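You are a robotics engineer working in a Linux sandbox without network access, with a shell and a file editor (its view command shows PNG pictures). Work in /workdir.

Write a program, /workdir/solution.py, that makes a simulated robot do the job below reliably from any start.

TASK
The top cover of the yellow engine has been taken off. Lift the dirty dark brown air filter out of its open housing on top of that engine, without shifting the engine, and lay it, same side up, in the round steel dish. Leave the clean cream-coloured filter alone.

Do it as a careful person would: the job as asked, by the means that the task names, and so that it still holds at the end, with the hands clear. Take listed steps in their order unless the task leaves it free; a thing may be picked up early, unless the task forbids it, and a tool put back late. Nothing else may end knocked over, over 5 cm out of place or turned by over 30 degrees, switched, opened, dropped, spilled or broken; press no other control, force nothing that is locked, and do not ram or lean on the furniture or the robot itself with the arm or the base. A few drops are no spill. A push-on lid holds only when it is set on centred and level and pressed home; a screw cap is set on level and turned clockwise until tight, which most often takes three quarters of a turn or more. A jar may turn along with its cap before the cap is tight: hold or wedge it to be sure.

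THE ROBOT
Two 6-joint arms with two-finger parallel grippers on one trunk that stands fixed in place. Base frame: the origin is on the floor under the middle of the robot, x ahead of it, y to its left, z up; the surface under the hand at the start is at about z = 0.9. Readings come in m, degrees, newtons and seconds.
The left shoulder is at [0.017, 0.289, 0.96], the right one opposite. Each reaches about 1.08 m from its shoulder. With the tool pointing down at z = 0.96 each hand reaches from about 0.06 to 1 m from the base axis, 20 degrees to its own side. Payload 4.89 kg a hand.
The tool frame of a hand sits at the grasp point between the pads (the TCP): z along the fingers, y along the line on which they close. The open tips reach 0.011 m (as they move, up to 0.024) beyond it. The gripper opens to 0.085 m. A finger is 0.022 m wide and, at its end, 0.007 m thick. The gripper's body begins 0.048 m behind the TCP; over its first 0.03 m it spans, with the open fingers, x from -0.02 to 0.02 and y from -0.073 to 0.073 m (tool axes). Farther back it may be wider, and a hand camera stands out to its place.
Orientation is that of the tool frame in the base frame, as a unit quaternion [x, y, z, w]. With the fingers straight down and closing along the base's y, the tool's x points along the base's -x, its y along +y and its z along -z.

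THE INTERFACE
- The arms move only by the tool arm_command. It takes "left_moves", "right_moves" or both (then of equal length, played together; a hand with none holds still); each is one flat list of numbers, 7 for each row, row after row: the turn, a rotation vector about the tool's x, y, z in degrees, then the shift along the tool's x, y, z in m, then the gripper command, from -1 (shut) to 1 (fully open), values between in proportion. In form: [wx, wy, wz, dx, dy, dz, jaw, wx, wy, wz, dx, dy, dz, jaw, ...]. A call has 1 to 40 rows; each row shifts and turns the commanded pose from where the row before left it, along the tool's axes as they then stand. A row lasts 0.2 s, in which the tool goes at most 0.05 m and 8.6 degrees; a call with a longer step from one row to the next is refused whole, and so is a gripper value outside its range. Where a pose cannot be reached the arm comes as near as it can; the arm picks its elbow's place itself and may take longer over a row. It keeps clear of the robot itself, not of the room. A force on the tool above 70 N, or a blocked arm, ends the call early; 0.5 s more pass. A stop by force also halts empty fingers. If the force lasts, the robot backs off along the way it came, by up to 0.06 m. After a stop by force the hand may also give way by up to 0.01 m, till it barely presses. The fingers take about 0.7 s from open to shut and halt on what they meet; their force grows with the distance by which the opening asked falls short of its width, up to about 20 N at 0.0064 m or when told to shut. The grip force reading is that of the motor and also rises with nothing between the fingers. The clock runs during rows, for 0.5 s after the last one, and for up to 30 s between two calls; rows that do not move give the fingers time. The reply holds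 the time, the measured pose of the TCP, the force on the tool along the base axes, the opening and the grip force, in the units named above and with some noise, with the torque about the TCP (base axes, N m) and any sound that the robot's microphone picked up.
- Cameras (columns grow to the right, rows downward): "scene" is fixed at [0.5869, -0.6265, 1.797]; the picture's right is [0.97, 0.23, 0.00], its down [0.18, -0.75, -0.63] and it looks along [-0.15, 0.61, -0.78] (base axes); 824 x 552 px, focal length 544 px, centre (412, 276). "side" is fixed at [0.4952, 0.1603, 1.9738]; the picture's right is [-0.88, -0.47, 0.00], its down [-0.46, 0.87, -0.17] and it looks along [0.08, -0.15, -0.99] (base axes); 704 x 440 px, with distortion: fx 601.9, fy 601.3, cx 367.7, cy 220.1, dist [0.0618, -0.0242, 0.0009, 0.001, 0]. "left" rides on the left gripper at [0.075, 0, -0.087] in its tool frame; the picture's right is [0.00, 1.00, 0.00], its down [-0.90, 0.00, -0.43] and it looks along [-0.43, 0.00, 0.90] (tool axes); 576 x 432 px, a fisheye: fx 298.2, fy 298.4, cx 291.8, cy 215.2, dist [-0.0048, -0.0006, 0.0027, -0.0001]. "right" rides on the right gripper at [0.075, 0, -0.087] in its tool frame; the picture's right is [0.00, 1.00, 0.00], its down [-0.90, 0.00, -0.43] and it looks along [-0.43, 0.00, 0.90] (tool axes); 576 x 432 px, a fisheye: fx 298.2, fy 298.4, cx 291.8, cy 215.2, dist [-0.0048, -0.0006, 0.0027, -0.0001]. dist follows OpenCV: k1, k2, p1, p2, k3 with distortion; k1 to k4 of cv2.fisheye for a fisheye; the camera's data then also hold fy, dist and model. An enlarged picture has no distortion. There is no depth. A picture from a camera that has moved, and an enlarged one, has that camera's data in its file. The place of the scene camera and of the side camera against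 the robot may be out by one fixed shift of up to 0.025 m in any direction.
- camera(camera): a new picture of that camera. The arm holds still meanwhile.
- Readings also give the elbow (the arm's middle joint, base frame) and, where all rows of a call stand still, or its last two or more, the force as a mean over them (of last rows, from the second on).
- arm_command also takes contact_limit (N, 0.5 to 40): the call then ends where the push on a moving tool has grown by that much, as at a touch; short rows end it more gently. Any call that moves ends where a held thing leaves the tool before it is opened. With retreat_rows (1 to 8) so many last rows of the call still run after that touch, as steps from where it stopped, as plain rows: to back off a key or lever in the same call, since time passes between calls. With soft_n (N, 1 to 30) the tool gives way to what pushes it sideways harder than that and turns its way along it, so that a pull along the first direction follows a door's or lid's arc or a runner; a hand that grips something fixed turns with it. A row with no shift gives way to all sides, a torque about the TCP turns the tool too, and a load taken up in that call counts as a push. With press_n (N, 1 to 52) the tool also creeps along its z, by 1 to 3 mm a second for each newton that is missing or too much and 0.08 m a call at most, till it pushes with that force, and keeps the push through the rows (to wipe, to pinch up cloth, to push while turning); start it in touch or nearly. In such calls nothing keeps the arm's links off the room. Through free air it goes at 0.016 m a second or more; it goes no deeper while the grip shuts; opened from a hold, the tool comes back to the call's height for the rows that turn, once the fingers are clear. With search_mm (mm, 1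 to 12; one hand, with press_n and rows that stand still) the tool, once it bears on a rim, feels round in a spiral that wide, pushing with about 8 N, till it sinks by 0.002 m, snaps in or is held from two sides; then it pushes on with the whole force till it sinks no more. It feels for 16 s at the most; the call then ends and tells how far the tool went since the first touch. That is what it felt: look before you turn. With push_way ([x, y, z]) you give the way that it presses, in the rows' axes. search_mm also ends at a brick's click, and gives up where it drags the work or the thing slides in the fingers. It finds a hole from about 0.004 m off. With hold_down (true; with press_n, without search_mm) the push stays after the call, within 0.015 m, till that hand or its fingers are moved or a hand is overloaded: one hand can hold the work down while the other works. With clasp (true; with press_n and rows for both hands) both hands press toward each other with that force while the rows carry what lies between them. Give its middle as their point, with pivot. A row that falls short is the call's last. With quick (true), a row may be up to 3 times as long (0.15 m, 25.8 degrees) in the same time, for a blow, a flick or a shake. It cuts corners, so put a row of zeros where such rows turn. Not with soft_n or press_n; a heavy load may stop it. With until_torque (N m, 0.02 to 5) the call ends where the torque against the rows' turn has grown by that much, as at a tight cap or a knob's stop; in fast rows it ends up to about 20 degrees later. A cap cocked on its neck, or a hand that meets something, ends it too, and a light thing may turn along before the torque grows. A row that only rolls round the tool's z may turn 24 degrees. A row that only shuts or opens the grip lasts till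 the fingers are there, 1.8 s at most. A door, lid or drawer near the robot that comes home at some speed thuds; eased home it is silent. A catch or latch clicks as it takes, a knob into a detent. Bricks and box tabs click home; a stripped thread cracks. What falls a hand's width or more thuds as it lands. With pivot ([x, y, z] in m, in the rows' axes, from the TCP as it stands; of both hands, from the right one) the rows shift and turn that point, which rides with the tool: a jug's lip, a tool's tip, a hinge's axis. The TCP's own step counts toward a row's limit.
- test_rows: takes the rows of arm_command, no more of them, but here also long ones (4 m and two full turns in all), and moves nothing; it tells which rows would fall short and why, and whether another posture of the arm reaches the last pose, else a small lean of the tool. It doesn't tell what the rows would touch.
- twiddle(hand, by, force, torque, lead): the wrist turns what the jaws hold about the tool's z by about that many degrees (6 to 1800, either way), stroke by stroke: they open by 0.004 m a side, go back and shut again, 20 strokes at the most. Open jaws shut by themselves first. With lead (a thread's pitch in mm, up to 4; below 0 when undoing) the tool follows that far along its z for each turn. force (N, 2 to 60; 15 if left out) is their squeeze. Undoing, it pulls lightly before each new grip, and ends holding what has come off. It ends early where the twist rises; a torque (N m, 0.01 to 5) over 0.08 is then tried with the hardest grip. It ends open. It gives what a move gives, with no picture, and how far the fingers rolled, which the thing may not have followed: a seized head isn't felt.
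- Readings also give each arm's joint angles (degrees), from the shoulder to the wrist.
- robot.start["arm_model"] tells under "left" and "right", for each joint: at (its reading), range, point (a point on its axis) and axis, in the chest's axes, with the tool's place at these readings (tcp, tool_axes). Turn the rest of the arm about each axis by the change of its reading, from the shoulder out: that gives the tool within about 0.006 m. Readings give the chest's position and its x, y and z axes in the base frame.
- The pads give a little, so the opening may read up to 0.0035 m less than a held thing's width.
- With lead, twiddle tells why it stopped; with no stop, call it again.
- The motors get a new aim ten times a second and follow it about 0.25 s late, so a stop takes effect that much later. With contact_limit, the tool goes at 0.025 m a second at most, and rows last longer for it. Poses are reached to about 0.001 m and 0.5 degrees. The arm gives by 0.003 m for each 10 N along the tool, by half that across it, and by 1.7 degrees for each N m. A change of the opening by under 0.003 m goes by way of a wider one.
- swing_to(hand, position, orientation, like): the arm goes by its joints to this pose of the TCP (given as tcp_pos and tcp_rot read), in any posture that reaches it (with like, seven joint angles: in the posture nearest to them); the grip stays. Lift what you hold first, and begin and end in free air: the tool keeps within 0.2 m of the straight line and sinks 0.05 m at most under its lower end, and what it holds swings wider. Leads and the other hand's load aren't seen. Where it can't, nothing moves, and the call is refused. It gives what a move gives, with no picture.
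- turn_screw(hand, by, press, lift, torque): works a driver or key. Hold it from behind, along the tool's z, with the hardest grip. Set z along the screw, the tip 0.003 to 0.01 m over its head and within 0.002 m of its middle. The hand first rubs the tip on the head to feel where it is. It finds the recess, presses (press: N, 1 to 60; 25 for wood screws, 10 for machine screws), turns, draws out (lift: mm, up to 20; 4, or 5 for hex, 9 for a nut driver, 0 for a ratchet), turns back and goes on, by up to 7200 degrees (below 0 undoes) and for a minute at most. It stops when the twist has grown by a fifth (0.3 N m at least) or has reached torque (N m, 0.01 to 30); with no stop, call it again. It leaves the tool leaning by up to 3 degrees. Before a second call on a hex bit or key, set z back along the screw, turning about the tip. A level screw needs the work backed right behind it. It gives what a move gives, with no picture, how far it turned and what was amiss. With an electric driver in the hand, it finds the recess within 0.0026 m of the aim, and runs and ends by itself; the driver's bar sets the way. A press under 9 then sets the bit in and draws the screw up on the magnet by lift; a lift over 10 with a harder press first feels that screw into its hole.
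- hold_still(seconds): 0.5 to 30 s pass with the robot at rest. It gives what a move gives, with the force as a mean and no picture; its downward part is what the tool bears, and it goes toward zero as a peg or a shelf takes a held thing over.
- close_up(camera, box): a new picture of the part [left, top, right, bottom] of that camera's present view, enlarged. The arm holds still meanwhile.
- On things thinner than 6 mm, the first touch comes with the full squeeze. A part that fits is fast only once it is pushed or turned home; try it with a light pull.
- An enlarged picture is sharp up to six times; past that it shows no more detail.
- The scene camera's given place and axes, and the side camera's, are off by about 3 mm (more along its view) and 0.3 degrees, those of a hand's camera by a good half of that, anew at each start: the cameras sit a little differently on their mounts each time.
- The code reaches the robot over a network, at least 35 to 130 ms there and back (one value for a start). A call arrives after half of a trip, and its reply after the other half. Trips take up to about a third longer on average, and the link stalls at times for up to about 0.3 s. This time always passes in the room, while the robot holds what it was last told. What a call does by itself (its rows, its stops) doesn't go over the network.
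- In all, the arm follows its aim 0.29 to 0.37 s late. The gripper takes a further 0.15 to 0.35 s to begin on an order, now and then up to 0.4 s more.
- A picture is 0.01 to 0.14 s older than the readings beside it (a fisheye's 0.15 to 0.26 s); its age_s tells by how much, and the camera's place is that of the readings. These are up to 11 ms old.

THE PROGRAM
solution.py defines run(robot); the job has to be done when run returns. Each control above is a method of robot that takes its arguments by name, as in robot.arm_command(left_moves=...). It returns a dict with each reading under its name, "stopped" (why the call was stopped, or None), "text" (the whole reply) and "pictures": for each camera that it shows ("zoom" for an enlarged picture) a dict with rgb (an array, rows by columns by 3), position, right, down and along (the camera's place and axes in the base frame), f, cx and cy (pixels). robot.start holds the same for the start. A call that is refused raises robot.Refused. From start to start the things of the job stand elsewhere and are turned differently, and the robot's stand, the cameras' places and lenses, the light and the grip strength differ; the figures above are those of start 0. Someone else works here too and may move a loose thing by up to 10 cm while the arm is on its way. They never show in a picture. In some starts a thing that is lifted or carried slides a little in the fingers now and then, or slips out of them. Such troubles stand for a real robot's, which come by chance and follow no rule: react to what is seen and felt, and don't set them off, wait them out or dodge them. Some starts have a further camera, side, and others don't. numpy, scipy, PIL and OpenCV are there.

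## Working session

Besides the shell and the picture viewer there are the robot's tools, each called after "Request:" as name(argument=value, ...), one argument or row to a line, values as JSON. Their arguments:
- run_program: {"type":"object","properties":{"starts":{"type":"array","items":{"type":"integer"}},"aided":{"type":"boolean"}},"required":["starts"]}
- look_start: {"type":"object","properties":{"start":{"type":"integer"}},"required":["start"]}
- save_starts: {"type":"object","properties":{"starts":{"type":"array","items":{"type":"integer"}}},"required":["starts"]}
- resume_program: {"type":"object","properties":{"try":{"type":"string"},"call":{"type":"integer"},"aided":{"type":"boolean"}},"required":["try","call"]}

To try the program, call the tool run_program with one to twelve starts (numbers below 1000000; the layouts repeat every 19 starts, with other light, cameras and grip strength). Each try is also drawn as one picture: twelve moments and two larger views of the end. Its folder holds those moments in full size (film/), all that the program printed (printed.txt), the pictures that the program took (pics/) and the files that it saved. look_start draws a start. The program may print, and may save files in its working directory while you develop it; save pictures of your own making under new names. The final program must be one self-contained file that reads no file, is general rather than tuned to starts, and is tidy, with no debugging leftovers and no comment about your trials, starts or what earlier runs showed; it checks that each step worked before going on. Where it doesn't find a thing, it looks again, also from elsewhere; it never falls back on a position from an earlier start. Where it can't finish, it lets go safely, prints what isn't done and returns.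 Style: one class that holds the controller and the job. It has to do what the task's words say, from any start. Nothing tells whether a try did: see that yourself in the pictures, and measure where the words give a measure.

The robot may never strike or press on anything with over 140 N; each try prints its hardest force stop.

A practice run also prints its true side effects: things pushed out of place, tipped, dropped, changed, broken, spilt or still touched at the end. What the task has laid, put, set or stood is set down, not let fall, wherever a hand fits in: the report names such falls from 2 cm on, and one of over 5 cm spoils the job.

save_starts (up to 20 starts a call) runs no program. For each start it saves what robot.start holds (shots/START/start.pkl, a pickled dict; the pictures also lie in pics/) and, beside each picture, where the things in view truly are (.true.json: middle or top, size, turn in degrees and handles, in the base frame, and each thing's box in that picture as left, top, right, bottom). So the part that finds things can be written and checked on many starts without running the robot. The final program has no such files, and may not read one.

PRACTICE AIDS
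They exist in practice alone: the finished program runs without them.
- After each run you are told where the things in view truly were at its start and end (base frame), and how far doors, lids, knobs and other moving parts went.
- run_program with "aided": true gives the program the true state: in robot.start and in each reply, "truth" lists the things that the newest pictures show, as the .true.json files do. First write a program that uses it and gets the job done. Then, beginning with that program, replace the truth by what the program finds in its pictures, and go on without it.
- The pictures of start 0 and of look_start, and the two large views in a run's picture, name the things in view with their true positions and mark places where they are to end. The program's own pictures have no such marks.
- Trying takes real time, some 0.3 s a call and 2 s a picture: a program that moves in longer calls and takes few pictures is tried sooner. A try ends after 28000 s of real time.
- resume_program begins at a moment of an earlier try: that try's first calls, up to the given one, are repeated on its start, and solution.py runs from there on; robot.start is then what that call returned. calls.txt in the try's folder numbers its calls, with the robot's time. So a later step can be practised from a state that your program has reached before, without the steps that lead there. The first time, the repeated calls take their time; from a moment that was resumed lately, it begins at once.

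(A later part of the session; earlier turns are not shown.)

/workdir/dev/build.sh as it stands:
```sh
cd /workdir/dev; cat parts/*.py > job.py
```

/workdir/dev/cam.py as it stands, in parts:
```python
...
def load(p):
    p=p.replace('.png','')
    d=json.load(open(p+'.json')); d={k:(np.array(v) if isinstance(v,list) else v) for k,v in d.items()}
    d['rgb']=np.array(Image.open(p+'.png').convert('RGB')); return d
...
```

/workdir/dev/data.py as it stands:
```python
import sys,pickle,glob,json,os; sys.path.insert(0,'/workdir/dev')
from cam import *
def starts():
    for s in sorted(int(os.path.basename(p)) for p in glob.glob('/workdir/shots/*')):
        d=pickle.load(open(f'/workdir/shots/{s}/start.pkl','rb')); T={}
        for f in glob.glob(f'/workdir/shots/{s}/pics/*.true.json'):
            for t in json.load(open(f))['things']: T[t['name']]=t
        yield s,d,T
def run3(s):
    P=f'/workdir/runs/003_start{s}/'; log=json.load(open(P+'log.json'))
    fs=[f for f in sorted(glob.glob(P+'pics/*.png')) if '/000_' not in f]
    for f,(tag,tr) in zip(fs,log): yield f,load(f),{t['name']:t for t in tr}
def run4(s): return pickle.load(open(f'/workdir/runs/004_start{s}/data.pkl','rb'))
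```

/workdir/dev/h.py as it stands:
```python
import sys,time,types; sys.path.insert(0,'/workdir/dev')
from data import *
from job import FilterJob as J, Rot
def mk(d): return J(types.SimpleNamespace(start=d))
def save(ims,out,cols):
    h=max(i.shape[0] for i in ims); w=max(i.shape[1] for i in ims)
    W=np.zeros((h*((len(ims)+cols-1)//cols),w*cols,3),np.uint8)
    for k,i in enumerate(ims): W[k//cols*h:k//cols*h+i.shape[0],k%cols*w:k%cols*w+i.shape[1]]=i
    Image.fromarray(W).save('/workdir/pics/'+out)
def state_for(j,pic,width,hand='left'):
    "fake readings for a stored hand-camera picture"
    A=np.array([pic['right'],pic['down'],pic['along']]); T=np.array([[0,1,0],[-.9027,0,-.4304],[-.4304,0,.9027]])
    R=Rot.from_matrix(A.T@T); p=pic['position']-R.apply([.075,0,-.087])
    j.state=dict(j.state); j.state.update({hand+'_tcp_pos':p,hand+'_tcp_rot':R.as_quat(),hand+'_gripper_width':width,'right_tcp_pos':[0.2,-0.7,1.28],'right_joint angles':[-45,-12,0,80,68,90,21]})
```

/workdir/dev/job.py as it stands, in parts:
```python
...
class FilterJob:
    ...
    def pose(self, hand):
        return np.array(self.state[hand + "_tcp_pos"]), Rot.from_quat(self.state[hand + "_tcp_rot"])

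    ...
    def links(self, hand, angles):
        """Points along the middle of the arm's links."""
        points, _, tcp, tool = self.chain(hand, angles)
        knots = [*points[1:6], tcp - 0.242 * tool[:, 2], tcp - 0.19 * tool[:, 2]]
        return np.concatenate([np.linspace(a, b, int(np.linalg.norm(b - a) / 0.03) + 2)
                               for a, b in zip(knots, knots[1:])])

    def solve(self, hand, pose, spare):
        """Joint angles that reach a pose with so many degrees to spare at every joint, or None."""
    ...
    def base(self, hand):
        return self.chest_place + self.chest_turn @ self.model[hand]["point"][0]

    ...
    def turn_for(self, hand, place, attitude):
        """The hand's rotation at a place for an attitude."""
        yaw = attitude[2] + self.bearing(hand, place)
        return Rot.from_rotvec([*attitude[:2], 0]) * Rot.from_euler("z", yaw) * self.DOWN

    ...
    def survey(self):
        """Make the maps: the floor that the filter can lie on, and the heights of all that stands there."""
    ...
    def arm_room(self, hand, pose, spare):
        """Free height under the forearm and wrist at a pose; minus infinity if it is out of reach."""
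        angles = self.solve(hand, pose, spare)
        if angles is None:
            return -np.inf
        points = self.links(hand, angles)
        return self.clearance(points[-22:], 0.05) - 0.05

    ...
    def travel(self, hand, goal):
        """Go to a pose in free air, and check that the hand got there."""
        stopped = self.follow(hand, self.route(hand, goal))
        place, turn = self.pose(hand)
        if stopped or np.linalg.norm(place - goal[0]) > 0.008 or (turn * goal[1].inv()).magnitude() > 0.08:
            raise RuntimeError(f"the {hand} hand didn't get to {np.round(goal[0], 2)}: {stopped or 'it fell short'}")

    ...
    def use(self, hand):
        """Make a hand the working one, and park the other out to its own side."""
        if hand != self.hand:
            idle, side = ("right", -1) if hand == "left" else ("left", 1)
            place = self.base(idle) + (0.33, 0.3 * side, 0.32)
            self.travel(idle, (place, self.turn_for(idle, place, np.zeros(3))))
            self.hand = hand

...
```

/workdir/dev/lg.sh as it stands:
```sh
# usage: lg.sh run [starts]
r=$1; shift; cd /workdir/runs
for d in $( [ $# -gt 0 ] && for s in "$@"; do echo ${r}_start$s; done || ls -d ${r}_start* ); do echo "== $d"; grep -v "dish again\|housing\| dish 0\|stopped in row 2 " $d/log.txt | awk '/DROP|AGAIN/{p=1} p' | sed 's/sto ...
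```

Request:
run_program(
  starts=[27,28,29,30,31,32],
  aided=true,
)

```text
start 27: the program ran to its end; ended at 138 s after 70 calls; force stops 0; side effects: none; picture: runs/009_start27/film.png
truly, at the start (base frame, m): dirty air filter middle [0.757, 0.14, 1.081], turned -90.0 degrees; steel parts dish middle [0.493, -0.33, 0.921], turned -174.0 degrees; brass slug middle [0.569, 0.493, 0.914], turned -106.0 degrees; flange nut middle [0.601, 0.64, 0.905], turned -90.0 degrees; spray button middle [0.551, 0.217, 1.102], slid to -0.0 (shut 0.0, open 0.003); small washer middle [0.715, 0.352, 1.09], turned -90.0 degrees; flange nut middle [0.632, 0.655, 0.905], turned -65.0 degrees; steel shim plate middle [0.711, 0.329, 1.087], turned -90.0 degrees; small washer middle [0.712, 0.331, 1.09], turned -90.0 degrees; combination spanner middle [0.649, 0.642, 0.904], turned 28.0 degrees; engine side cover middle [0.684, 0.461, 0.919], turned -15.0 degrees; fuel cap middle [0.617, 0.942, 1.117], turned -100.0 degrees
truly, at the end (base frame, m): dirty air filter middle [0.493, -0.331, 0.924], turned -140.0 degrees; steel parts dish middle [0.493, -0.33, 0.921], turned -174.0 degrees; bent rail middle [0.613, -0.43, 0.91], turned to 18.0 degrees (shut -30.0, open 28.0); pinched door track middle [0.615, -0.43, 0.908], turned -90.0 degrees; nylon door glide middle [0.63, -0.185, 0.916], turned -90.0 degrees; large flat screwdriver middle [0.697, -0.252, 0.914], turned -86.0 degrees; air filter cover middle [0.42, -0.6, 0.927], turned -90.0 degrees; hammer middle [0.75, -0.549, 0.916], turned 82.0 degrees; new spark plug middle [0.843, -0.35, 0.91], turned -90.0 degrees; clean air filter middle [0.81, -0.17, 0.91], turned -85.0 degrees;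 bent rail middle [0.594, -0.81, 0.91], turned to -16.0 degrees (shut -30.0, open 28.0); spread door track middle [0.6, -0.81, 0.908], turned -90.0 degrees
truly, parts that move: spray button slides from 0 (shut) to 3 (open) mm: -0 at the start, -0 to -0 on the way, -0 at the end; bent rail turns from -30 (shut) to 28 (open) degrees: -16 at the start, -16 to 18 on the way, 18 at the end; flywheel turns from 0 (shut) to 360 (open) degrees: -0 at the start, -0 to -0 on the way, -0 at the end; bent rail turns from -30 (shut) to 28 (open) degrees: 18 at the start, 18 to 18 on the way, 18 at the end; bent rail turns from -30 (shut) to 28 (open) degrees: -16 at the start, -16 to -16 on the way, -16 at the end
Looking again: the filter slipped out of the fingers
Looking again: the filter slipped out of the fingers
Done: the dirty filter lies in the dish, pleats up.

start 28: the program ran to its end; ended at 365 s after 153 calls; force stops 0; side effects: old filter tipped; picture: runs/009_start28/film.png
truly, at the start (base frame, m): dirty air filter middle [0.757, 0.14, 1.081], turned -90.0 degrees; steel parts dish middle [0.433, -0.09, 0.921], turned 153.0 degrees; spray button middle [0.551, 0.217, 1.102], slid to -0.0 (shut 0.0, open 0.003); penetrating oil spray middle [0.551, 0.217, 0.998], turned -28.0 degrees
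truly, at the end (base frame, m): dirty air filter middle [0.449, -0.311, 0.923], turned -80.0 degrees; steel parts dish middle [0.433, -0.09, 0.921], turned 153.0 degrees; bent rail middle [0.613, -0.43, 0.91], turned to 18.0 degrees (shut -30.0, open 28.0); pinched door track middle [0.615, -0.43, 0.908], turned -90.0 degrees; nylon door glide middle [0.63, -0.185, 0.916], turned -90.0 degrees; large flat screwdriver middle [0.697, -0.253, 0.914], turned -86.0 degrees; air filter cover middle [0.42, -0.6, 0.927], turned -90.0 degrees; hammer middle [0.75, -0.549, 0.916], turned 82.0 degrees; clean air filter middle [0.81, -0.17, 0.91], turned -85.0 degrees; bent rail middle [0.594, -0.81, 0.91], turned to -16.0 degrees (shut -30.0, open 28.0); spread door track middle [0.6, -0.81, 0.908], turned -90.0 degrees; new spark plug middle [0.843, -0.35, 0.91], turned -90.0 degrees
truly, parts that move: spray button slides from 0 (shut) to 3 (open) mm: -0 at the start, -0 to -0 on the way, -0 at the end; bent rail turns from -30 (shut) to 28 (open) degrees: -16 at the start, -16 to 18 on the way, -16 at the end; flywheel turns from 0 (shut) to 360 (open) degrees: -0 at the start, -0 to -0 on the way, 0 at the end; bent rail turns from -30 (shut) to 28 (open) degrees: 18 at the start, 18 to 18 on the way, 18 at the end; bent rail turns from -30 (shut) to 28 (open) degrees: -16 at the start, -16 to -16 on the way, -16 at the end
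Looking again: the filter slipped out of the fingers
Looking again: the left hand didn't get to [ 0.43 -0.31  0.98]: it fell short
Looking again: the left hand didn't get to [ 0.43 -0.31  0.98]: it fell short
Looking again: the left hand didn't get to [ 0.43 -0.31  0.99]: it fell short
Looking again: the left hand didn't get to [ 0.43 -0.31  0.99]: it fell short
Looking again: the left hand didn't get to [ 0.43 -0.31  0.99]: it fell short
Looking again: the left hand didn't get to [ 0.43 -0.31  0.98]: it fell short
Looking again: the left hand didn't get to [ 0.43 -0.31  0.98]: it fell short
Looking again: the left hand didn't get to [ 0.43 -0.31  0.98]: it fell short
Looking again: the left hand didn't get to [ 0.43 -0.31  0.99]: it fell short
Looking again: the left hand didn't get to [ 0.43 -0.31  0.99]: it fell short
Not done: the dirty filter isn't seen to lie pleats up in the dish (the left hand didn't get to [ 0.43 -0.31  0.99]: it fell short).

start 29: the program ran to its end; ended at 242 s after 106 calls; force stops 0; side effects: none; picture: runs/009_start29/film.png
truly, at the start (base frame, m): dirty air filter middle [0.757, 0.19, 1.081], turned -90.0 degrees; steel parts dish middle [0.431, -0.029, 0.921], turned 112.0 degrees; spray button middle [0.551, 0.267, 1.102], slid to -0.0 (shut 0.0, open 0.003); penetrating oil spray middle [0.551, 0.267, 0.998], turned -28.0 degrees
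truly, at the end (base frame, m): dirty air filter middle [0.43, -0.029, 0.924], turned -39.0 degrees; steel parts dish middle [0.431, -0.029, 0.921], turned 112.0 degrees; nylon door glide middle [0.63, -0.135, 0.916], turned -90.0 degrees; spray button middle [0.551, 0.267, 1.102], slid to -0.0 (shut 0.0, open 0.003); penetrating oil spray middle [0.551, 0.267, 0.998], turned -28.0 degrees; large flat screwdriver middle [0.697, -0.203, 0.914], turned -86.0 degrees; yellow two-stroke engine middle [0.758, 0.236, 0.999], turned -90.0 degrees; clean air filter middle [0.81, -0.12, 0.91], turned -85.0 degrees; flange nut middle [0.601, 0.69, 0.905], turned -90.0 degrees; flywheel middle [0.831, 0.17, 0.98], turned to 0.0 degrees (shut 0.0, open 360.0); brass slug middle [0.569, 0.543, 0.914], turned -106.0 degrees; flange nut middle [0.632, 0.705, 0.905], turned -65.0 degrees; bent rail middle [0.613, -0.38, 0.91], turned to 18.0 degrees (shut -30.0, open 28.0)
truly, parts that move: spray button slides from 0 (shut) to 3 (open) mm: -0 at the start, -0 to -0 on the way, -0 at the end; bent rail turns from -30 (shut) to 28 (open) degrees: -16 at the start, -16 to 18 on the way, 18 at the end; flywheel turns from 0 (shut) to 360 (open) degrees: -0 at the start, -0 to -0 on the way, 0 at the end; bent rail turns from -30 (shut) to 28 (open) degrees: 18 at the start, 18 to 18 on the way, 18 at the end; bent rail turns from -30 (shut) to 28 (open) degrees: -16 at the start, -16 to -16 on the way, -16 at the end
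Looking again: the filter slipped out of the fingers
Looking again: nothing was felt under the filter
Done: the dirty filter lies in the dish, pleats up.

start 30: the program ran to its end; ended at 163 s after 72 calls; force stops 0; side effects: none; picture: runs/009_start30/film.png
truly, at the start (base frame, m): dirty air filter middle [0.807, 0.19, 1.081], turned -90.0 degrees; steel parts dish middle [0.506, -0.005, 0.921], turned 6.0 degrees; spray button middle [0.601, 0.267, 1.102], slid to -0.0 (shut 0.0, open 0.003); penetrating oil spray middle [0.601, 0.267, 0.998], turned -28.0 degrees; small washer middle [0.762, 0.381, 1.09], turned -90.0 degrees; steel shim plate middle [0.761, 0.379, 1.087], turned -90.0 degrees; small washer middle [0.765, 0.402, 1.09], turned -90.0 degrees; brass slug middle [0.619, 0.543, 0.914], turned -106.0 degrees
truly, at the end (base frame, m): dirty air filter middle [0.508, -0.004, 0.924], turned -40.0 degrees; steel parts dish middle [0.506, -0.005, 0.921], turned 6.0 degrees; nylon door glide middle [0.68, -0.135, 0.916], turned -90.0 degrees; spray button middle [0.601, 0.267, 1.102], slid to -0.0 (shut 0.0, open 0.003); penetrating oil spray middle [0.601, 0.267, 0.998], turned -28.0 degrees; large flat screwdriver middle [0.747, -0.202, 0.914], turned -86.0 degrees; yellow two-stroke engine middle [0.808, 0.236, 0.999], turned -90.0 degrees; clean air filter middle [0.86, -0.12, 0.91], turned -85.0 degrees; fuel cap middle [0.667, 0.992, 1.117], turned -100.0 degrees; flywheel middle [0.881, 0.17, 0.98], turned to 0.0 degrees (shut 0.0, open 360.0); bent rail middle [0.663, -0.38, 0.91], turned to 18.0 degrees (shut -30.0, open 28.0); pinched door track middle [0.665, -0.38, 0.908], turned -90.0 degrees
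truly, parts that move: spray button slides from 0 (shut) to 3 (open) mm: -0 at the start, -0 to -0 on the way, -0 at the end; bent rail turns from -30 (shut) to 28 (open) degrees: -16 at the start, -16 to 18 on the way, 18 at the end; flywheel turns from 0 (shut) to 360 (open) degrees: -0 at the start, -0 to -0 on the way, 0 at the end; bent rail turns from -30 (shut) to 28 (open) degrees: 18 at the start, 18 to 18 on the way, 18 at the end; bent rail turns from -30 (shut) to 28 (open) degrees: -16 at the start, -16 to -16 on the way, -16 at the end
Looking again: the filter isn't where it was
Looking again: the filter slipped out of the fingers
Looking again: no clear way to take hold of the filter was found
Done: the dirty filter lies in the dish, pleats up.

start 31: the program ran to its end; ended at 225 s after 94 calls; force stops 0; side effects: none; picture: runs/009_start31/film.png
truly, at the start (base frame, m): dirty air filter middle [0.707, 0.19, 1.081], turned -90.0 degrees; steel parts dish middle [0.329, -0.101, 0.921], turned 152.0 degrees; spray button middle [0.501, 0.267, 1.102], slid to -0.0 (shut 0.0, open 0.003); penetrating oil spray middle [0.501, 0.267, 0.998], turned -28.0 degrees; small washer middle [0.662, 0.381, 1.09], turned -90.0 degrees; steel shim plate middle [0.661, 0.379, 1.087], turned -90.0 degrees; small washer middle [0.665, 0.402, 1.09], turned -90.0 degrees; nylon door glide middle [0.58, -0.135, 0.916], turned -90.0 degrees
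truly, at the end (base frame, m): dirty air filter middle [0.336, -0.091, 0.924], turned -38.0 degrees; steel parts dish middle [0.329, -0.101, 0.921], turned 152.0 degrees; nylon door glide middle [0.58, -0.135, 0.916], turned -90.0 degrees; large flat screwdriver middle [0.647, -0.203, 0.914], turned -86.0 degrees; fuel cap middle [0.567, 0.992, 1.117], turned -100.0 degrees; spray button middle [0.501, 0.267, 1.102], slid to -0.0 (shut 0.0, open 0.003); penetrating oil spray middle [0.501, 0.267, 0.998], turned -28.0 degrees; flange nut middle [0.551, 0.69, 0.905], turned -90.0 degrees; bent rail middle [0.563, -0.38, 0.91], turned to 18.0 degrees (shut -30.0, open 28.0); pinched door track middle [0.565, -0.38, 0.908], turned -90.0 degrees; flange nut middle [0.582, 0.705, 0.905], turned -65.0 degrees; brass slug middle [0.519, 0.543, 0.914], turned -106.0 degrees; combination spanner middle [0.6, 0.691, 0.904], turned 28.0 degrees
truly, parts that move: spray button slides from 0 (shut) to 3 (open) mm: -0 at the start, -0 to -0 on the way, -0 at the end; bent rail turns from -30 (shut) to 28 (open) degrees: -16 at the start, -16 to 18 on the way, 18 at the end; flywheel turns from 0 (shut) to 360 (open) degrees: -0 at the start, -0 to -0 on the way, 0 at the end; bent rail turns from -30 (shut) to 28 (open) degrees: -16 at the start, -16 to -16 on the way, -16 at the end; bent rail turns from -30 (shut) to 28 (open) degrees: 18 at the start, 18 to 18 on the way, 18 at the end
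Looking again: the fingers met something on their way round the filter
Looking again: the filter slipped out of the fingers
Looking again: the filter slipped out of the fingers
Done: the dirty filter lies in the dish, pleats up.

start 32: the program ran to its end; ended at 79 s after 44 calls; force stops 0; side effects: none; picture: runs/009_start32/film.png
truly, at the start (base frame, m): dirty air filter middle [0.807, 0.19, 1.081], turned -90.0 degrees; steel parts dish middle [0.454, -0.187, 0.921], turned -99.0 degrees; spray button middle [0.601, 0.266, 1.102], slid to -0.0 (shut 0.0, open 0.003); nylon door glide middle [0.68, -0.135, 0.916], turned -90.0 degrees; penetrating oil spray middle [0.601, 0.266, 0.998], turned -28.0 degrees; bent rail middle [0.663, -0.38, 0.91], turned to 18.0 degrees (shut -30.0, open 28.0)
truly, at the end (base frame, m): dirty air filter middle [0.456, -0.19, 0.924], turned -140.0 degrees; steel parts dish middle [0.454, -0.187, 0.921], turned -99.0 degrees; nylon door glide middle [0.68, -0.135, 0.916], turned -90.0 degrees; bent rail middle [0.663, -0.38, 0.91], turned to 18.0 degrees (shut -30.0, open 28.0); pinched door track middle [0.665, -0.38, 0.908], turned -90.0 degrees; large flat screwdriver middle [0.747, -0.203, 0.914], turned -86.0 degrees; air filter cover middle [0.47, -0.55, 0.927], turned -90.0 degrees; bent rail middle [0.644, -0.76, 0.91], turned to -16.0 degrees (shut -30.0, open 28.0)
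truly, parts that move: spray button slides from 0 (shut) to 3 (open) mm: -0 at the start, -0 to -0 on the way, -0 at the end; bent rail turns from -30 (shut) to 28 (open) degrees: 18 at the start, 18 to 18 on the way, 18 at the end; flywheel turns from 0 (shut) to 360 (open) degrees: -0 at the start, -0 to -0 on the way, 0 at the end; bent rail turns from -30 (shut) to 28 (open) degrees: 18 at the start, 18 to 18 on the way, 18 at the end; bent rail turns from -30 (shut) to 28 (open) degrees: -16 at the start, -16 to -16 on the way, -16 at the end
Looking again: the filter slipped out of the fingers
Done: the dirty filter lies in the dish, pleats up.
```

```bash
cd /workdir/dev; sh lg.sh 009 28 | head -32;  sh lg.sh 009 27 29 30 31 | grep -v "flat\|settle"
```

```text
== 009_start28
22.3 DROP at row 2 of 15
25.5 AGAIN slip
26.5 TRUE [0.668, 0.102, 0.91] -97.0 180
50.3 any 0.52 pl nan dk -0.65 [0.6716 0.1027 0.9033] [ 83. -0. -175.]
50.3 settle 0.41 [0.6696 0.1014 0.91 ] [ 83. 0. 180.]
50.3 plan right w 0.064 open 0.085 n 1 [0.6563 0.1045 0.9245] [ -4. -36. -48.] -> [ 0.46 -0.309 0.943] [-7. 38. -5.] rest 101
89.7 stop 12 (right hand): [0.4592, -0.3095, 0.9472] [-0.7, 0.4, 1.6] 0.0703
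96.1 TRUE [0.449, -0.311, 0.923] -80.0 101
107.6 any 0.61 pl 0.50 dk -1.13 [ 0.4494 -0.3116 0.9173] [-80. 0. 98.]
107.6 settle 0.51 [ 0.4494 -0.3131 0.9226] [-79. 0. 101.]
107.6 plan left w 0.064 open 0.085 n 1 [ 0.4344 -0.3144 0.932 ] [ 8. -45. 73.] -> [ 0.439 -0.103 0.946] [30. 25. 4.] dish
129.6 AGAIN the left hand didn't get to [ 0.43 -0.31 0.98]: it fell short
142.9 any 0.55 pl nan dk -1.20 [ 0.449 -0.3103 0.9196] [ 101. -1. -105.]
142.9 settle 0.45 [ 0.4486 -0.3094 0.9226] [ 100. 0. -101.]
142.9 plan left w 0.064 open 0.085 n 1 [ 0.434 -0.3134 0.9344] [ 9. -45. 73.] -> [ 0.439 -0.103 0.948] [30. 25. 4.] dish
156.9 AGAIN the left hand didn't get to [ 0.43 -0.31 0.98]: it fell short
167.1 any 0.65 pl 0.35 dk -1.57 [ 0.4487 -0.3104 0.9193] [ 99. 1. -100.]
167.1 settle 0.56 [ 0.4481 -0.3101 0.9226] [ 100. 0. -101.]
167.1 plan left w 0.064 open 0.085 n 1 [ 0.4331 -0.3128 0.9374] [ 8. -45. 73.] -> [ 0.439 -0.103 0.947] [30. 25. 4.] dish
180.7 AGAIN the left hand didn't get to [ 0.43 -0.31 0.99]: it fell short
198.6 any 0.60 pl 0.43 dk -1.67 [ 0.4483 -0.3115 0.9188] [-81. -1. 99.]
198.6 settle 0.51 [ 0.4482 -0.3103 0.9226] [-80. 0. 101.]
198.6 plan left w 0.064 open 0.085 n 1 [ 0.4331 -0.3128 0.9374] [ 8. -45. 73.] -> [ 0.439 -0.103 0.947] [30. 25. 4.] dish
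207.4 AGAIN the left hand didn't get to [ 0.43 -0.31 0.99]: it fell short
218.1 any 0.67 pl 0.40 dk -1.58 [ 0.4486 -0.3107 0.9192] [-80. -0. 101.]
218.1 settle 0.57 [ 0.4482 -0.3103 0.9226] [-80. 0. 101.]
218.1 plan left w 0.064 open 0.085 n 1 [ 0.4331 -0.3128 0.9374] [ 8. -45. 73.] -> [ 0.439 -0.103 0.947] [30. 25. 4.] dish
234.0 AGAIN the left hand didn't get to [ 0.43 -0.31 0.99]: it fell short
244.6 any 0.65 pl 0.34 dk -1.64 [ 0.4485 -0.3104 0.9191] [ 100. 1. -101.]
244.6 settle 0.54 [ 0.4481 -0.3099 0.9226] [ 100. 0. -101.]
244.6 plan left w 0.064 open 0.085 n 1 [ 0.4334 -0.3127 0.9339] [ 7. -45. 73.] -> [ 0.439 -0.103 0.947] [30. 25. 4.] dish
== 009_start27
23.6 DROP at row 3 of 20
27.1 AGAIN slip
28.1 TRUE [0.711, 0.059, 1.097] -99.0 0
34.4 TRUE [0.72, 0.071, 1.097] -110.0 0
46.5 any 0.60 pl 0.36 dk -1.05 [0.7223 0.0712 1.096 ] [-109. -0. -9.]
46.5 plan left w 0.064 open 0.085 n 1 [0.7238 0.0707 1.1112] [2. 6. 9.] -> [ 0.489 -0.331 0.939] [ -3. -1. -10.] dish
72.7 stop 10 : [0.4907, -0.3305, 0.9564] [0.6, 0.9, 5.8] 0.0439
73.7 AGAIN slip
76.6 TRUE [0.485, -0.331, 0.924] -160.0 0
102.0 any 0.59 pl 0.22 dk -1.24 [ 0.4859 -0.3318 0.9251] [20. -0. 6.]
102.0 plan left w 0.064 open 0.085 n 1 [ 0.4905 -0.3299 0.9393] [ 0. -0. -10.] -> [ 0.493 -0.331 0.939] [ 0. -0. 10.] dish
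129.0 stop 13 : [0.4932, -0.3316, 0.9391] [-0.4, 0.3, 2.1] 0.0639
130.2 stop 3 : [0.4932, -0.3316, 0.9391] [-0.2, -0.5, 1.2] 0.0639
133.2 TRUE [0.493, -0.331, 0.924] -140.0 0
== 009_start29
22.1 DROP at row 2 of 14
25.3 AGAIN slip
26.2 TRUE [0.669, 0.142, 0.91] -93.0 180
49.4 any 0.52 pl nan dk -0.72 [0.6708 0.1416 0.9034] [ 88. 2. -177.]
49.4 plan right w 0.064 open 0.085 n 1 [0.6554 0.1428 0.9246] [ -3. -36. -45.] -> [ 0.461 -0.233 0.943] [-20. 35. 5.] rest 101
88.0 stop 13 (right hand): [0.4619, -0.2331, 0.9393] [-1.0, 0.0, 0.9] 0.0701
94.5 TRUE [0.453, -0.238, 0.923] -62.0 101
108.0 any 0.50 pl nan dk -0.83 [ 0.451 -0.2367 0.9242] [-62. 2. 98.]
108.0 plan right w 0.064 open 0.085 n 1 [ 0.4418 -0.2439 0.9398] [ 17. -32. 3.] -> [ 0.439 -0.017 0.948] [-33. 28. 3.] dish
135.4 stop 12 (right hand): [0.4379, -0.0179, 0.9483] [0.4, 0.1, -0.6] 0.0699
136.5 stop 3 (right hand): [0.4385, -0.0182, 0.946] [0.5, -0.4, -0.3] 0.0699
137.8 AGAIN nothing was felt under the filter
144.2 stop 8 (right hand): [0.4423, -0.245, 0.9413] [0.1, -0.6, 0.9] 0.0699
150.5 TRUE [0.418, -0.258, 0.91] -62.0 180
158.4 any 0.70 pl nan dk -0.58 [ 0.4176 -0.257 0.9097] [118. 1. 179.]
158.4 plan right w 0.064 open 0.085 n 1 [ 0.4297 -0.2504 0.9261] [-20. 36. 4.] -> [ 0.433 -0.24 0.939] [ -7. -37. -36.] rest 101
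184.9 stop 13 (right hand): [0.4333, -0.2388, 0.9406] [-0.1, -0.7, -0.1] 0.07
192.1 TRUE [0.445, -0.241, 0.923] -100.0 101
205.5 any 0.64 pl 0.10 dk -1.06 [ 0.4464 -0.2399 0.9215] [81. 0. 99.]
205.5 plan right w 0.064 open 0.085 n 1 [ 0.4617 -0.2423 0.9374] [ 7. 45. -33.] -> [ 0.421 -0.039 0.947] [ 30. -25. 3.] dish
232.3 stop 12 (right hand): [0.4213, -0.0387, 0.95] [-0.7, 0.2, 0.3] 0.0637
233.4 stop 3 (right hand): [0.4212, -0.0387, 0.9497] [0.2, 0.1, -0.5] 0.0637
238.7 TRUE [0.43, -0.029, 0.924] -39.0 0
== 009_start30
14.5 AGAIN the filter isn't where it was
17.3 plan left w 0.064 open 0.085 n 3 [0.7931 0.2367 1.0963] [ 0. -0. 8.] -> [ 0.504 -0.005 0.939] [ 0. -0. -6.] dish
24.7 stop 1 : [0.7924, 0.2369, 1.0984] [0.4, -0.1, 0.6] 0.0853
29.6 DROP at row 4 of 15
33.0 AGAIN slip
33.8 TRUE [0.698, 0.159, 0.91] -109.0 0
55.7 any 0.02 pl nan dk -0.54 [0.5473 0.0428 0.9287] [-77. -20. 163.]
77.4 any 0.72 pl 0.52 dk -1.06 [0.6991 0.1594 0.9093] [-109. -2. 0.]
77.4 AGAIN no clear way to take hold of the filter was found
118.7 any 0.73 pl 0.54 dk -1.13 [0.6985 0.1593 0.9099] [71. 1. -2.]
118.7 plan right w 0.064 open 0.085 n 1 [0.6901 0.1567 0.93 ] [ -6. -19. -61.] -> [ 0.501 -0.01 0.944] [ 15. -13. 7.] dish
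157.1 stop 12 (right hand): [0.5021, -0.0112, 0.9451] [1.2, -0.1, 0.7] 0.0639
160.9 TRUE [0.508, -0.004, 0.924] -40.0 0
== 009_start31
19.0 AGAIN the fingers met something on their way round the filter
21.4 TRUE [0.699, 0.243, 1.081] -107.0 0
22.9 plan left w 0.064 open 0.085 n 1 [0.6954 0.2359 1.0963] [ 0. -0. -0.] -> [ 0.327 -0.103 0.939] [ 0. -0. -7.] dish
33.4 DROP at row 3 of 19
36.8 AGAIN slip
37.8 TRUE [0.612, 0.17, 0.923] -58.0 101
59.8 any 0.53 pl nan dk -1.05 [0.6127 0.1689 0.9193] [ -58. 2. -102.]
59.8 plan right w 0.064 open 0.085 n 1 [0.5947 0.1616 0.9409] [ 25. -39. -15.] -> [0.494 0.042 0.941] [43. 16. 63.] rest 101
118.9 stop 11 (right hand): the held thing lef [0.4941, 0.0426, 0.9508] [0.3, -0.1, -0.6] 0.0044
118.9 AGAIN slip
124.1 TRUE [0.479, 0.084, 0.91] 20.0 180
141.9 any 0.59 pl nan dk -0.51 [0.4791 0.0825 0.9083] [ 19. 1. -176.]
141.9 plan right w 0.064 open 0.085 n 1 [0.4839 0.0694 0.9244] [39. 14. 60.] -> [ 0.515 -0.005 0.938] [-40. 14. 28.] rest 101
169.9 stop 11 (right hand): [0.5149, -0.0047, 0.9447] [-0.9, 0.3, 1.8] 0.0699
171.0 stop 3 (right hand): [0.5148, -0.0047, 0.9447] [-0.1, -0.9, 1.9] 0.0699
177.0 TRUE [0.509, -0.02, 0.923] -20.0 101
187.0 any 0.45 pl 0.14 dk -1.46 [ 0.5116 -0.0209 0.9062] [-21. -2. 93.]
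187.0 plan right w 0.064 open 0.085 n 1 [ 0.5073 -0.0306 0.9246] [ 27. -12. 29.] -> [ 0.336 -0.092 0.948] [-31. 26. 0.] dish
215.2 stop 12 (right hand): [0.3352, -0.092, 0.9503] [-0.3, 0.0, 2.0] 0.07
216.3 stop 3 (right hand): [0.3351, -0.0925, 0.9501] [1.0, 1.0, 0.8] 0.07
222.1 TRUE [0.336, -0.091, 0.924] -38.0 0
```

```bash
cd /workdir; sed -n 36,56p runs/009_start28/calls.txt | tr '\n' ';'; ls runs/009_start28/film; python3 - <<'EOF'
import pickle,numpy as np
d=pickle.load(open('/workdir/shots/9/start.pkl','rb'))
for h in ('left','right'):
    m=d['arm_model'][h]; print(h,m['range'],m['at']); print(np.round(m['point'],3).tolist(), np.round(m['axis'],2).tolist())
EOF
python3 - <<'EOF'
from PIL import Image
import glob
fs=sorted(glob.glob('/workdir/runs/009_start28/film/*.png'))
im=Image.open(fs[-1]); print(im.size)
W=Image.new('RGB',(1200,450))
for i,f in enumerate(fs[-3:-1]):
    a=Image.open(f).convert('RGB'); a.thumbnail((600,450)); W.paste(a,(600*i,0))
W.save('/workdir/pics/m5.png')
EOF
```

```text
36 90.8 s arm_command;37 92.1 s arm_command;38 93.7 s arm_command;39 96.1 s arm_command;40 96.3 s camera;41 96.8 s camera;42 97.4 s close_up;43 103.0 s arm_command;44 103.1 s camera;45 103.5 s close_up;46 107.6 s arm_command;47 107.7 s camera;48 108.2 s close_up;49 121.2 s arm_command;50 129.6 s arm_command;51 130.5 s arm_command;52 134.1 s arm_command;53 134.2 s camera;54 134.7 s camera;55 135.2 s close_up;56 139.7 s arm_command;00_0s.png
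01_18s.png
02_33s.png
03_50s.png
04_81s.png
05_97s.png
06_130s.png
07_167s.png
08_208s.png
09_234s.png
10_314s.png
11_365s.png
left [[-170.0, 170.0], [-95.0, 112.0], [0.0, 0.0], [2.0, 164.0], [-66.0, 273.0], [-170.0, 170.0], [-175.0, 175.0]] [24.9, -7.14, 0.0, 70.97, 63.83, 90.0, 24.88]
[[0.06, 0.42, 0.0], [0.002, 0.295, 0.0], [0.002, 0.295, 0.0], [0.009, 0.436, 0.422], [0.328, 0.288, 0.595], [0.275, 0.173, 0.595], [0.366, 0.13, 0.495]] [[0.0, 0.0, -1.0], [0.42, 0.91, 0.0], [0.0, 0.0, 0.0], [0.42, 0.91, 0.0], [-0.42, -0.91, 0.0], [0.91, -0.42, 0.0], [-0.0, 0.0, 1.0]]
right [[-170.0, 170.0], [-95.0, 112.0], [0.0, 0.0], [2.0, 164.0], [-66.0, 273.0], [-170.0, 170.0], [-175.0, 175.0]] [25.16, -6.94, 0.0, 71.08, 64.14, 90.0, 25.17]
[[0.06, -0.42, 0.0], [0.001, -0.295, 0.0], [0.001, -0.295, 0.0], [0.01, -0.436, 0.422], [0.33, -0.286, 0.593], [0.276, -0.171, 0.593], [0.366, -0.128, 0.493]] [[0.0, 0.0, 1.0], [-0.43, 0.91, 0.0], [0.0, 0.0, 0.0], [-0.43, 0.91, 0.0], [0.43, -0.91, 0.0], [-0.91, -0.43, 0.0], [0.0, 0.0, -1.0]]
(640, 400)
```

View /workdir/pics/m5.png

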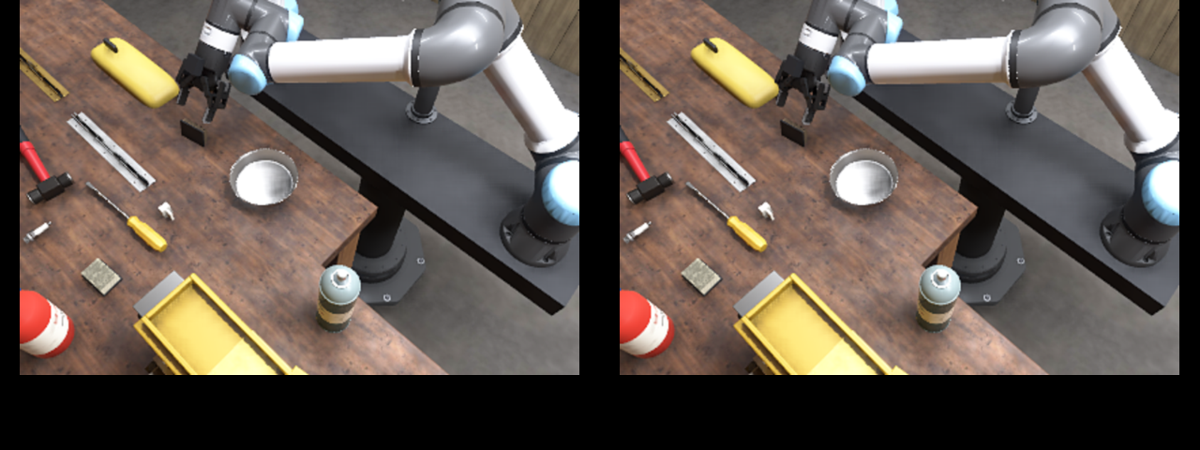

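```bash
cd /workdir/dev; sh build.sh; cat job.py > ../solution.py; cat >> ../solution.py <<'EOF'

import pickle
class T(FilterJob):
    def rows(self, hand, poses, step=0.045):
        rows, (place, turn) = [], self.pose(hand)
        for next_place, next_turn in poses:
            spin = (turn.inv() * next_turn).as_rotvec()
            count = int(max(np.linalg.norm(next_place - place) / step, np.degrees(np.linalg.norm(spin)) / 8)) + 1
            for index in range(count):
                shift = (turn * Rot.from_rotvec(spin * index / count)).inv().apply((next_place - place) / count)
                rows.append([*np.degrees(spin / count), *shift, 1])
            place, turn = next_place, next_turn
        return rows
    def run(self):
        self.solid[:] = False; self.survey(); out = []; rng = np.random.default_rng(0)
        for hand in ('left', 'right'):
            self.use(hand)
            p = np.array([0.55, 0.0, 1.15]); self.travel(hand, (p, self.turn_for(hand, p, np.zeros(3))))
            cases = [(np.array([0.434, -0.314, 0.98]), np.radians([8, -45, 73]))] * (hand == 'left')
            while len(cases) < 300:
                p = rng.uniform((0.3, -0.38, 0.925), (0.85, 0.3, 1.15)); a = rng.uniform(0, 2*np.pi); l = rng.uniform(0, 55)
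                att = np.radians([l*np.cos(a), l*np.sin(a), rng.uniform(-150, 150)])
                if self.arm_room(hand, (p, self.turn_for(hand, p, att)), 12) > 0: cases.append((p, att))
            for p, att in cases:
                goal = (p, self.turn_for(hand, p, att)); route = self.route(hand, goal)
                route = route[::-1][::max(1, len(route)//12)][::-1]
                rows = []; place, turn = self.pose(hand)
                for q, t in route:
                    rows += [*np.degrees((turn.inv()*t).as_rotvec()), *turn.inv().apply(q-place), 1]; place, turn = q, t
                try: text = self.robot.test_rows(**{hand+'_moves': [float(x) for x in rows]})['text']
                except self.robot.Refused as e: text = 'REFUSED ' + str(e)
                out.append((hand, p, att, self.solve(hand, goal, 0), len(route), text))
        pickle.dump(out, open('reach.pkl', 'wb'))
def run(robot): T(robot).run()
EOF
```

```text
(no output)
```

Request:
run_program(
  starts=[28],
  aided=true,
)

```text
start 28: the program ran to its end; ended at 144 s after 604 calls; force stops 0; side effects: none; picture: runs/010_start28/film.png
truly, at the start (base frame, m): dirty air filter middle [0.757, 0.14, 1.081], turned -90.0 degrees; steel parts dish middle [0.433, -0.09, 0.921], turned 153.0 degrees; spray button middle [0.551, 0.217, 1.102], slid to -0.0 (shut 0.0, open 0.003); penetrating oil spray middle [0.551, 0.217, 0.998], turned -28.0 degrees
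truly, at the end (base frame, m): dirty air filter middle [0.757, 0.14, 1.081], turned -90.0 degrees; steel parts dish middle [0.433, -0.09, 0.921], turned 153.0 degrees; spray button middle [0.551, 0.217, 1.102], slid to -0.0 (shut 0.0, open 0.003); penetrating oil spray middle [0.551, 0.217, 0.998], turned -28.0 degrees; yellow two-stroke engine middle [0.758, 0.186, 0.999], turned -90.0 degrees; nylon door glide middle [0.63, -0.185, 0.916], turned -90.0 degrees; large flat screwdriver middle [0.697, -0.253, 0.914], turned -86.0 degrees; fuel cap middle [0.617, 0.942, 1.117], turned -100.0 degrees; flywheel middle [0.831, 0.12, 0.98], turned to -0.0 degrees (shut 0.0, open 360.0); small washer middle [0.712, 0.331, 1.09], turned -90.0 degrees; steel shim plate middle [0.711, 0.329, 1.087], turned -90.0 degrees; small washer middle [0.715, 0.352, 1.09], turned -90.0 degrees; clean air filter middle [0.81, -0.17, 0.91], turned -85.0 degrees; timber block middle [0.769, 0.29, 0.954], turned -90.0 degrees; bottle cap middle [0.94, -0.14, 1.085], turned -90.0 degrees; flange nut middle [0.601, 0.64, 0.905], turned -90.0 degrees
truly, parts that move: spray button slides from 0 (shut) to 3 (open) mm: -0 at the start, -0 to -0 on the way, -0 at the end; bent rail turns from -30 (shut) to 28 (open) degrees: -16 at the start, -16 to -16 on the way, -16 at the end; flywheel turns from 0 (shut) to 360 (open) degrees: -0 at the start, -0 to -0 on the way, -0 at the end
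```

```bash
cd /workdir; python3 - <<'EOF'
import pickle,numpy as np,collections,re
np.set_printoptions(precision=2,suppress=True,linewidth=200)
o=pickle.load(open('runs/010_start28/reach.pkl','rb'))
bad=[e for e in o if 'every row is in reach' not in e[5]]
print(len(o),len(bad)); print(o[0][3],o[0][5])
print(collections.Counter(re.sub(r'[-\d.]+','#',e[5])[:200] for e in bad).most_common(6))
EOF
```

```text
600 10
[ 65.35  47.11   0.    61.54 123.1  133.85  69.5 ] left hand would fall short: row 17 (row 17: the arm would meet the other arm; short by 0.022 m and 4.0 degrees; no clear posture reaches the last pose from here; it does with the tool turned by [-9.0, 9.0, -8.0] degrees about the base axes)
[('left hand would fall short: row #, # (row #: the arm would meet the other arm; short by # m and # degrees; no clear posture reaches the last pose from here; it does with the tool turned by [#, #, #] d', 4), ('left hand would fall short: row # (row #: the arm would meet the other arm; short by # m and # degrees; no clear posture reaches the last pose from here; it does with the tool turned by [#, #, #] degr', 2), ('right hand would fall short: row #, #, # (row #: the arm would meet the other arm; short by # m and # degrees; no clear posture reaches the last pose from here; it does with the tool turned by [#, #, ', 2), ('left hand would fall short: row #, #, # (row #: the arm would meet the other arm; short by # m and # degrees; no clear posture reaches the last pose from here; it does with the tool turned by [#, #, #', 1), ('right hand would fall short: row #, #, # (row #: joint # at its end (# is at the shoulder); short by # m and # degrees; another posture of the arm reaches the last pose)', 1)]
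```

```bash
cd /workdir/dev; cat > t15.py <<'EOF'
from h import *
import pickle
np.set_printoptions(precision=2,suppress=True,linewidth=200)
o=pickle.load(open('/workdir/runs/010_start28/reach.pkl','rb'))
d=pickle.load(open('/workdir/shots/9/start.pkl','rb')); j=mk(d)
park={}
for h,side in (('left',1),('right',-1)):
    p=j.base(h)+(0.33,0.3*side,0.32); a=j.solve(h,(p,j.turn_for(h,p,np.zeros(3))),0); park[h]=np.vstack([j.links(h,a),j.base(h)]); print(h,a)
R=[]
for h,p,att,a,n,t in o:
    L=j.links(h,a); O=park['right' if h=='left' else 'left']
    dist=np.linalg.norm(L[:,None]-O[None],axis=-1).min()
    side=1 if h=='left' else -1
    R.append((dist,'every row' not in t,h,p,np.degrees(att),(L[:,1]*side).min(),t[28:90]))
R.sort(key=lambda r:r[0])
for r in R[:26]: print(*[np.round(x,2) if isinstance(x,float) else x for x in r[:6]])
print([r for r in R[26:] if r[1]])
EOF
python3 t15.py
```

```text
left [-59.76  -5.57   0.    74.81  69.23  90.   -17.48]
right [-59.74  -5.57   0.    74.79  69.23  90.   -17.48]
0.09 True right [0.34 0.17 0.98] [ -32.78  -40.76 -113.75] -0.29
0.12 True left [ 0.38 -0.37  1.02] [  2.59 -33.68 -52.76] -0.38
0.13 True left [ 0.43 -0.31  0.98] [  8. -45.  73.] -0.34
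0.15 False right [0.38 0.12 0.95] [-45.81 -30.2  132.09] -0.28
0.16 True left [ 0.32 -0.29  1.11] [-20.85 -49.8   76.95] -0.23
0.16 True left [ 0.33 -0.1   1.08] [ 42.68 -29.75 -35.19] -0.25
0.17 False right [0.36 0.12 1.03] [-34.58 -32.54  62.53] -0.25
0.18 False left [ 0.38 -0.23  1.03] [ 21.36 -28.68 -67.74] -0.31
0.18 True right [0.31 0.18 1.11] [-18.59 -25.8  137.08] -0.25
0.18 False left [ 0.38 -0.25  0.93] [ -20.58  -50.39 -122.52] -0.19
0.19 False left [ 0.31 -0.05  0.97] [ 48.59  -8.75 138.2 ] -0.23
0.19 False right [0.34 0.21 1.07] [  4.47 -47.23 -44.58] -0.19
0.21 True left [ 0.34 -0.33  1.12] [ -18.18  -20.38 -100.94] -0.27
0.22 False left [ 0.33 -0.2   0.94] [ 29.37   7.85 -94.85] -0.32
0.23 False right [0.32 0.22 0.99] [  -5.31   -0.02 -107.15] -0.24
0.23 True left [ 0.35 -0.22  1.11] [ 11.46 -17.99  94.27] -0.26
0.23 False right [0.47 0.26 0.97] [-23.61 -22.93 -66.23] -0.35
0.24 False left [ 0.55 -0.37  0.94] [-15.79 -34.66  22.56] -0.33
0.24 True left [ 0.36 -0.23  1.13] [  4.78 -24.19 140.86] -0.25
0.24 False left [ 0.35 -0.15  0.97] [ -1.13 -35.1    1.54] -0.14
0.24 False left [ 0.33 -0.23  0.94] [  4.02   5.57 -38.01] -0.25
0.25 False left [ 0.36 -0.05  1.09] [ 41.72 -20.77 141.15] -0.21
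0.25 False right [0.3  0.16 0.98] [ -31.88   21.33 -143.13] -0.29
0.26 False right [0.39 0.2  1.  ] [ 11.49 -31.42 -84.81] -0.16
0.27 False right [0.36 0.23 1.06] [  -0.49   -8.2  -132.74] -0.23
0.27 False left [ 0.37 -0.3   1.04] [-25.91 -11.94  33.94] -0.22
[(np.float64(0.622175842779339), True, 'right', array([ 0.31, -0.31,  1.05]), array([ 45.65,  -1.91, 139.83]), np.float64(0.22060182039704934), ' row 13, 14, 15 (row 13: joint 6 at its end (1 is at the shoul')]
```

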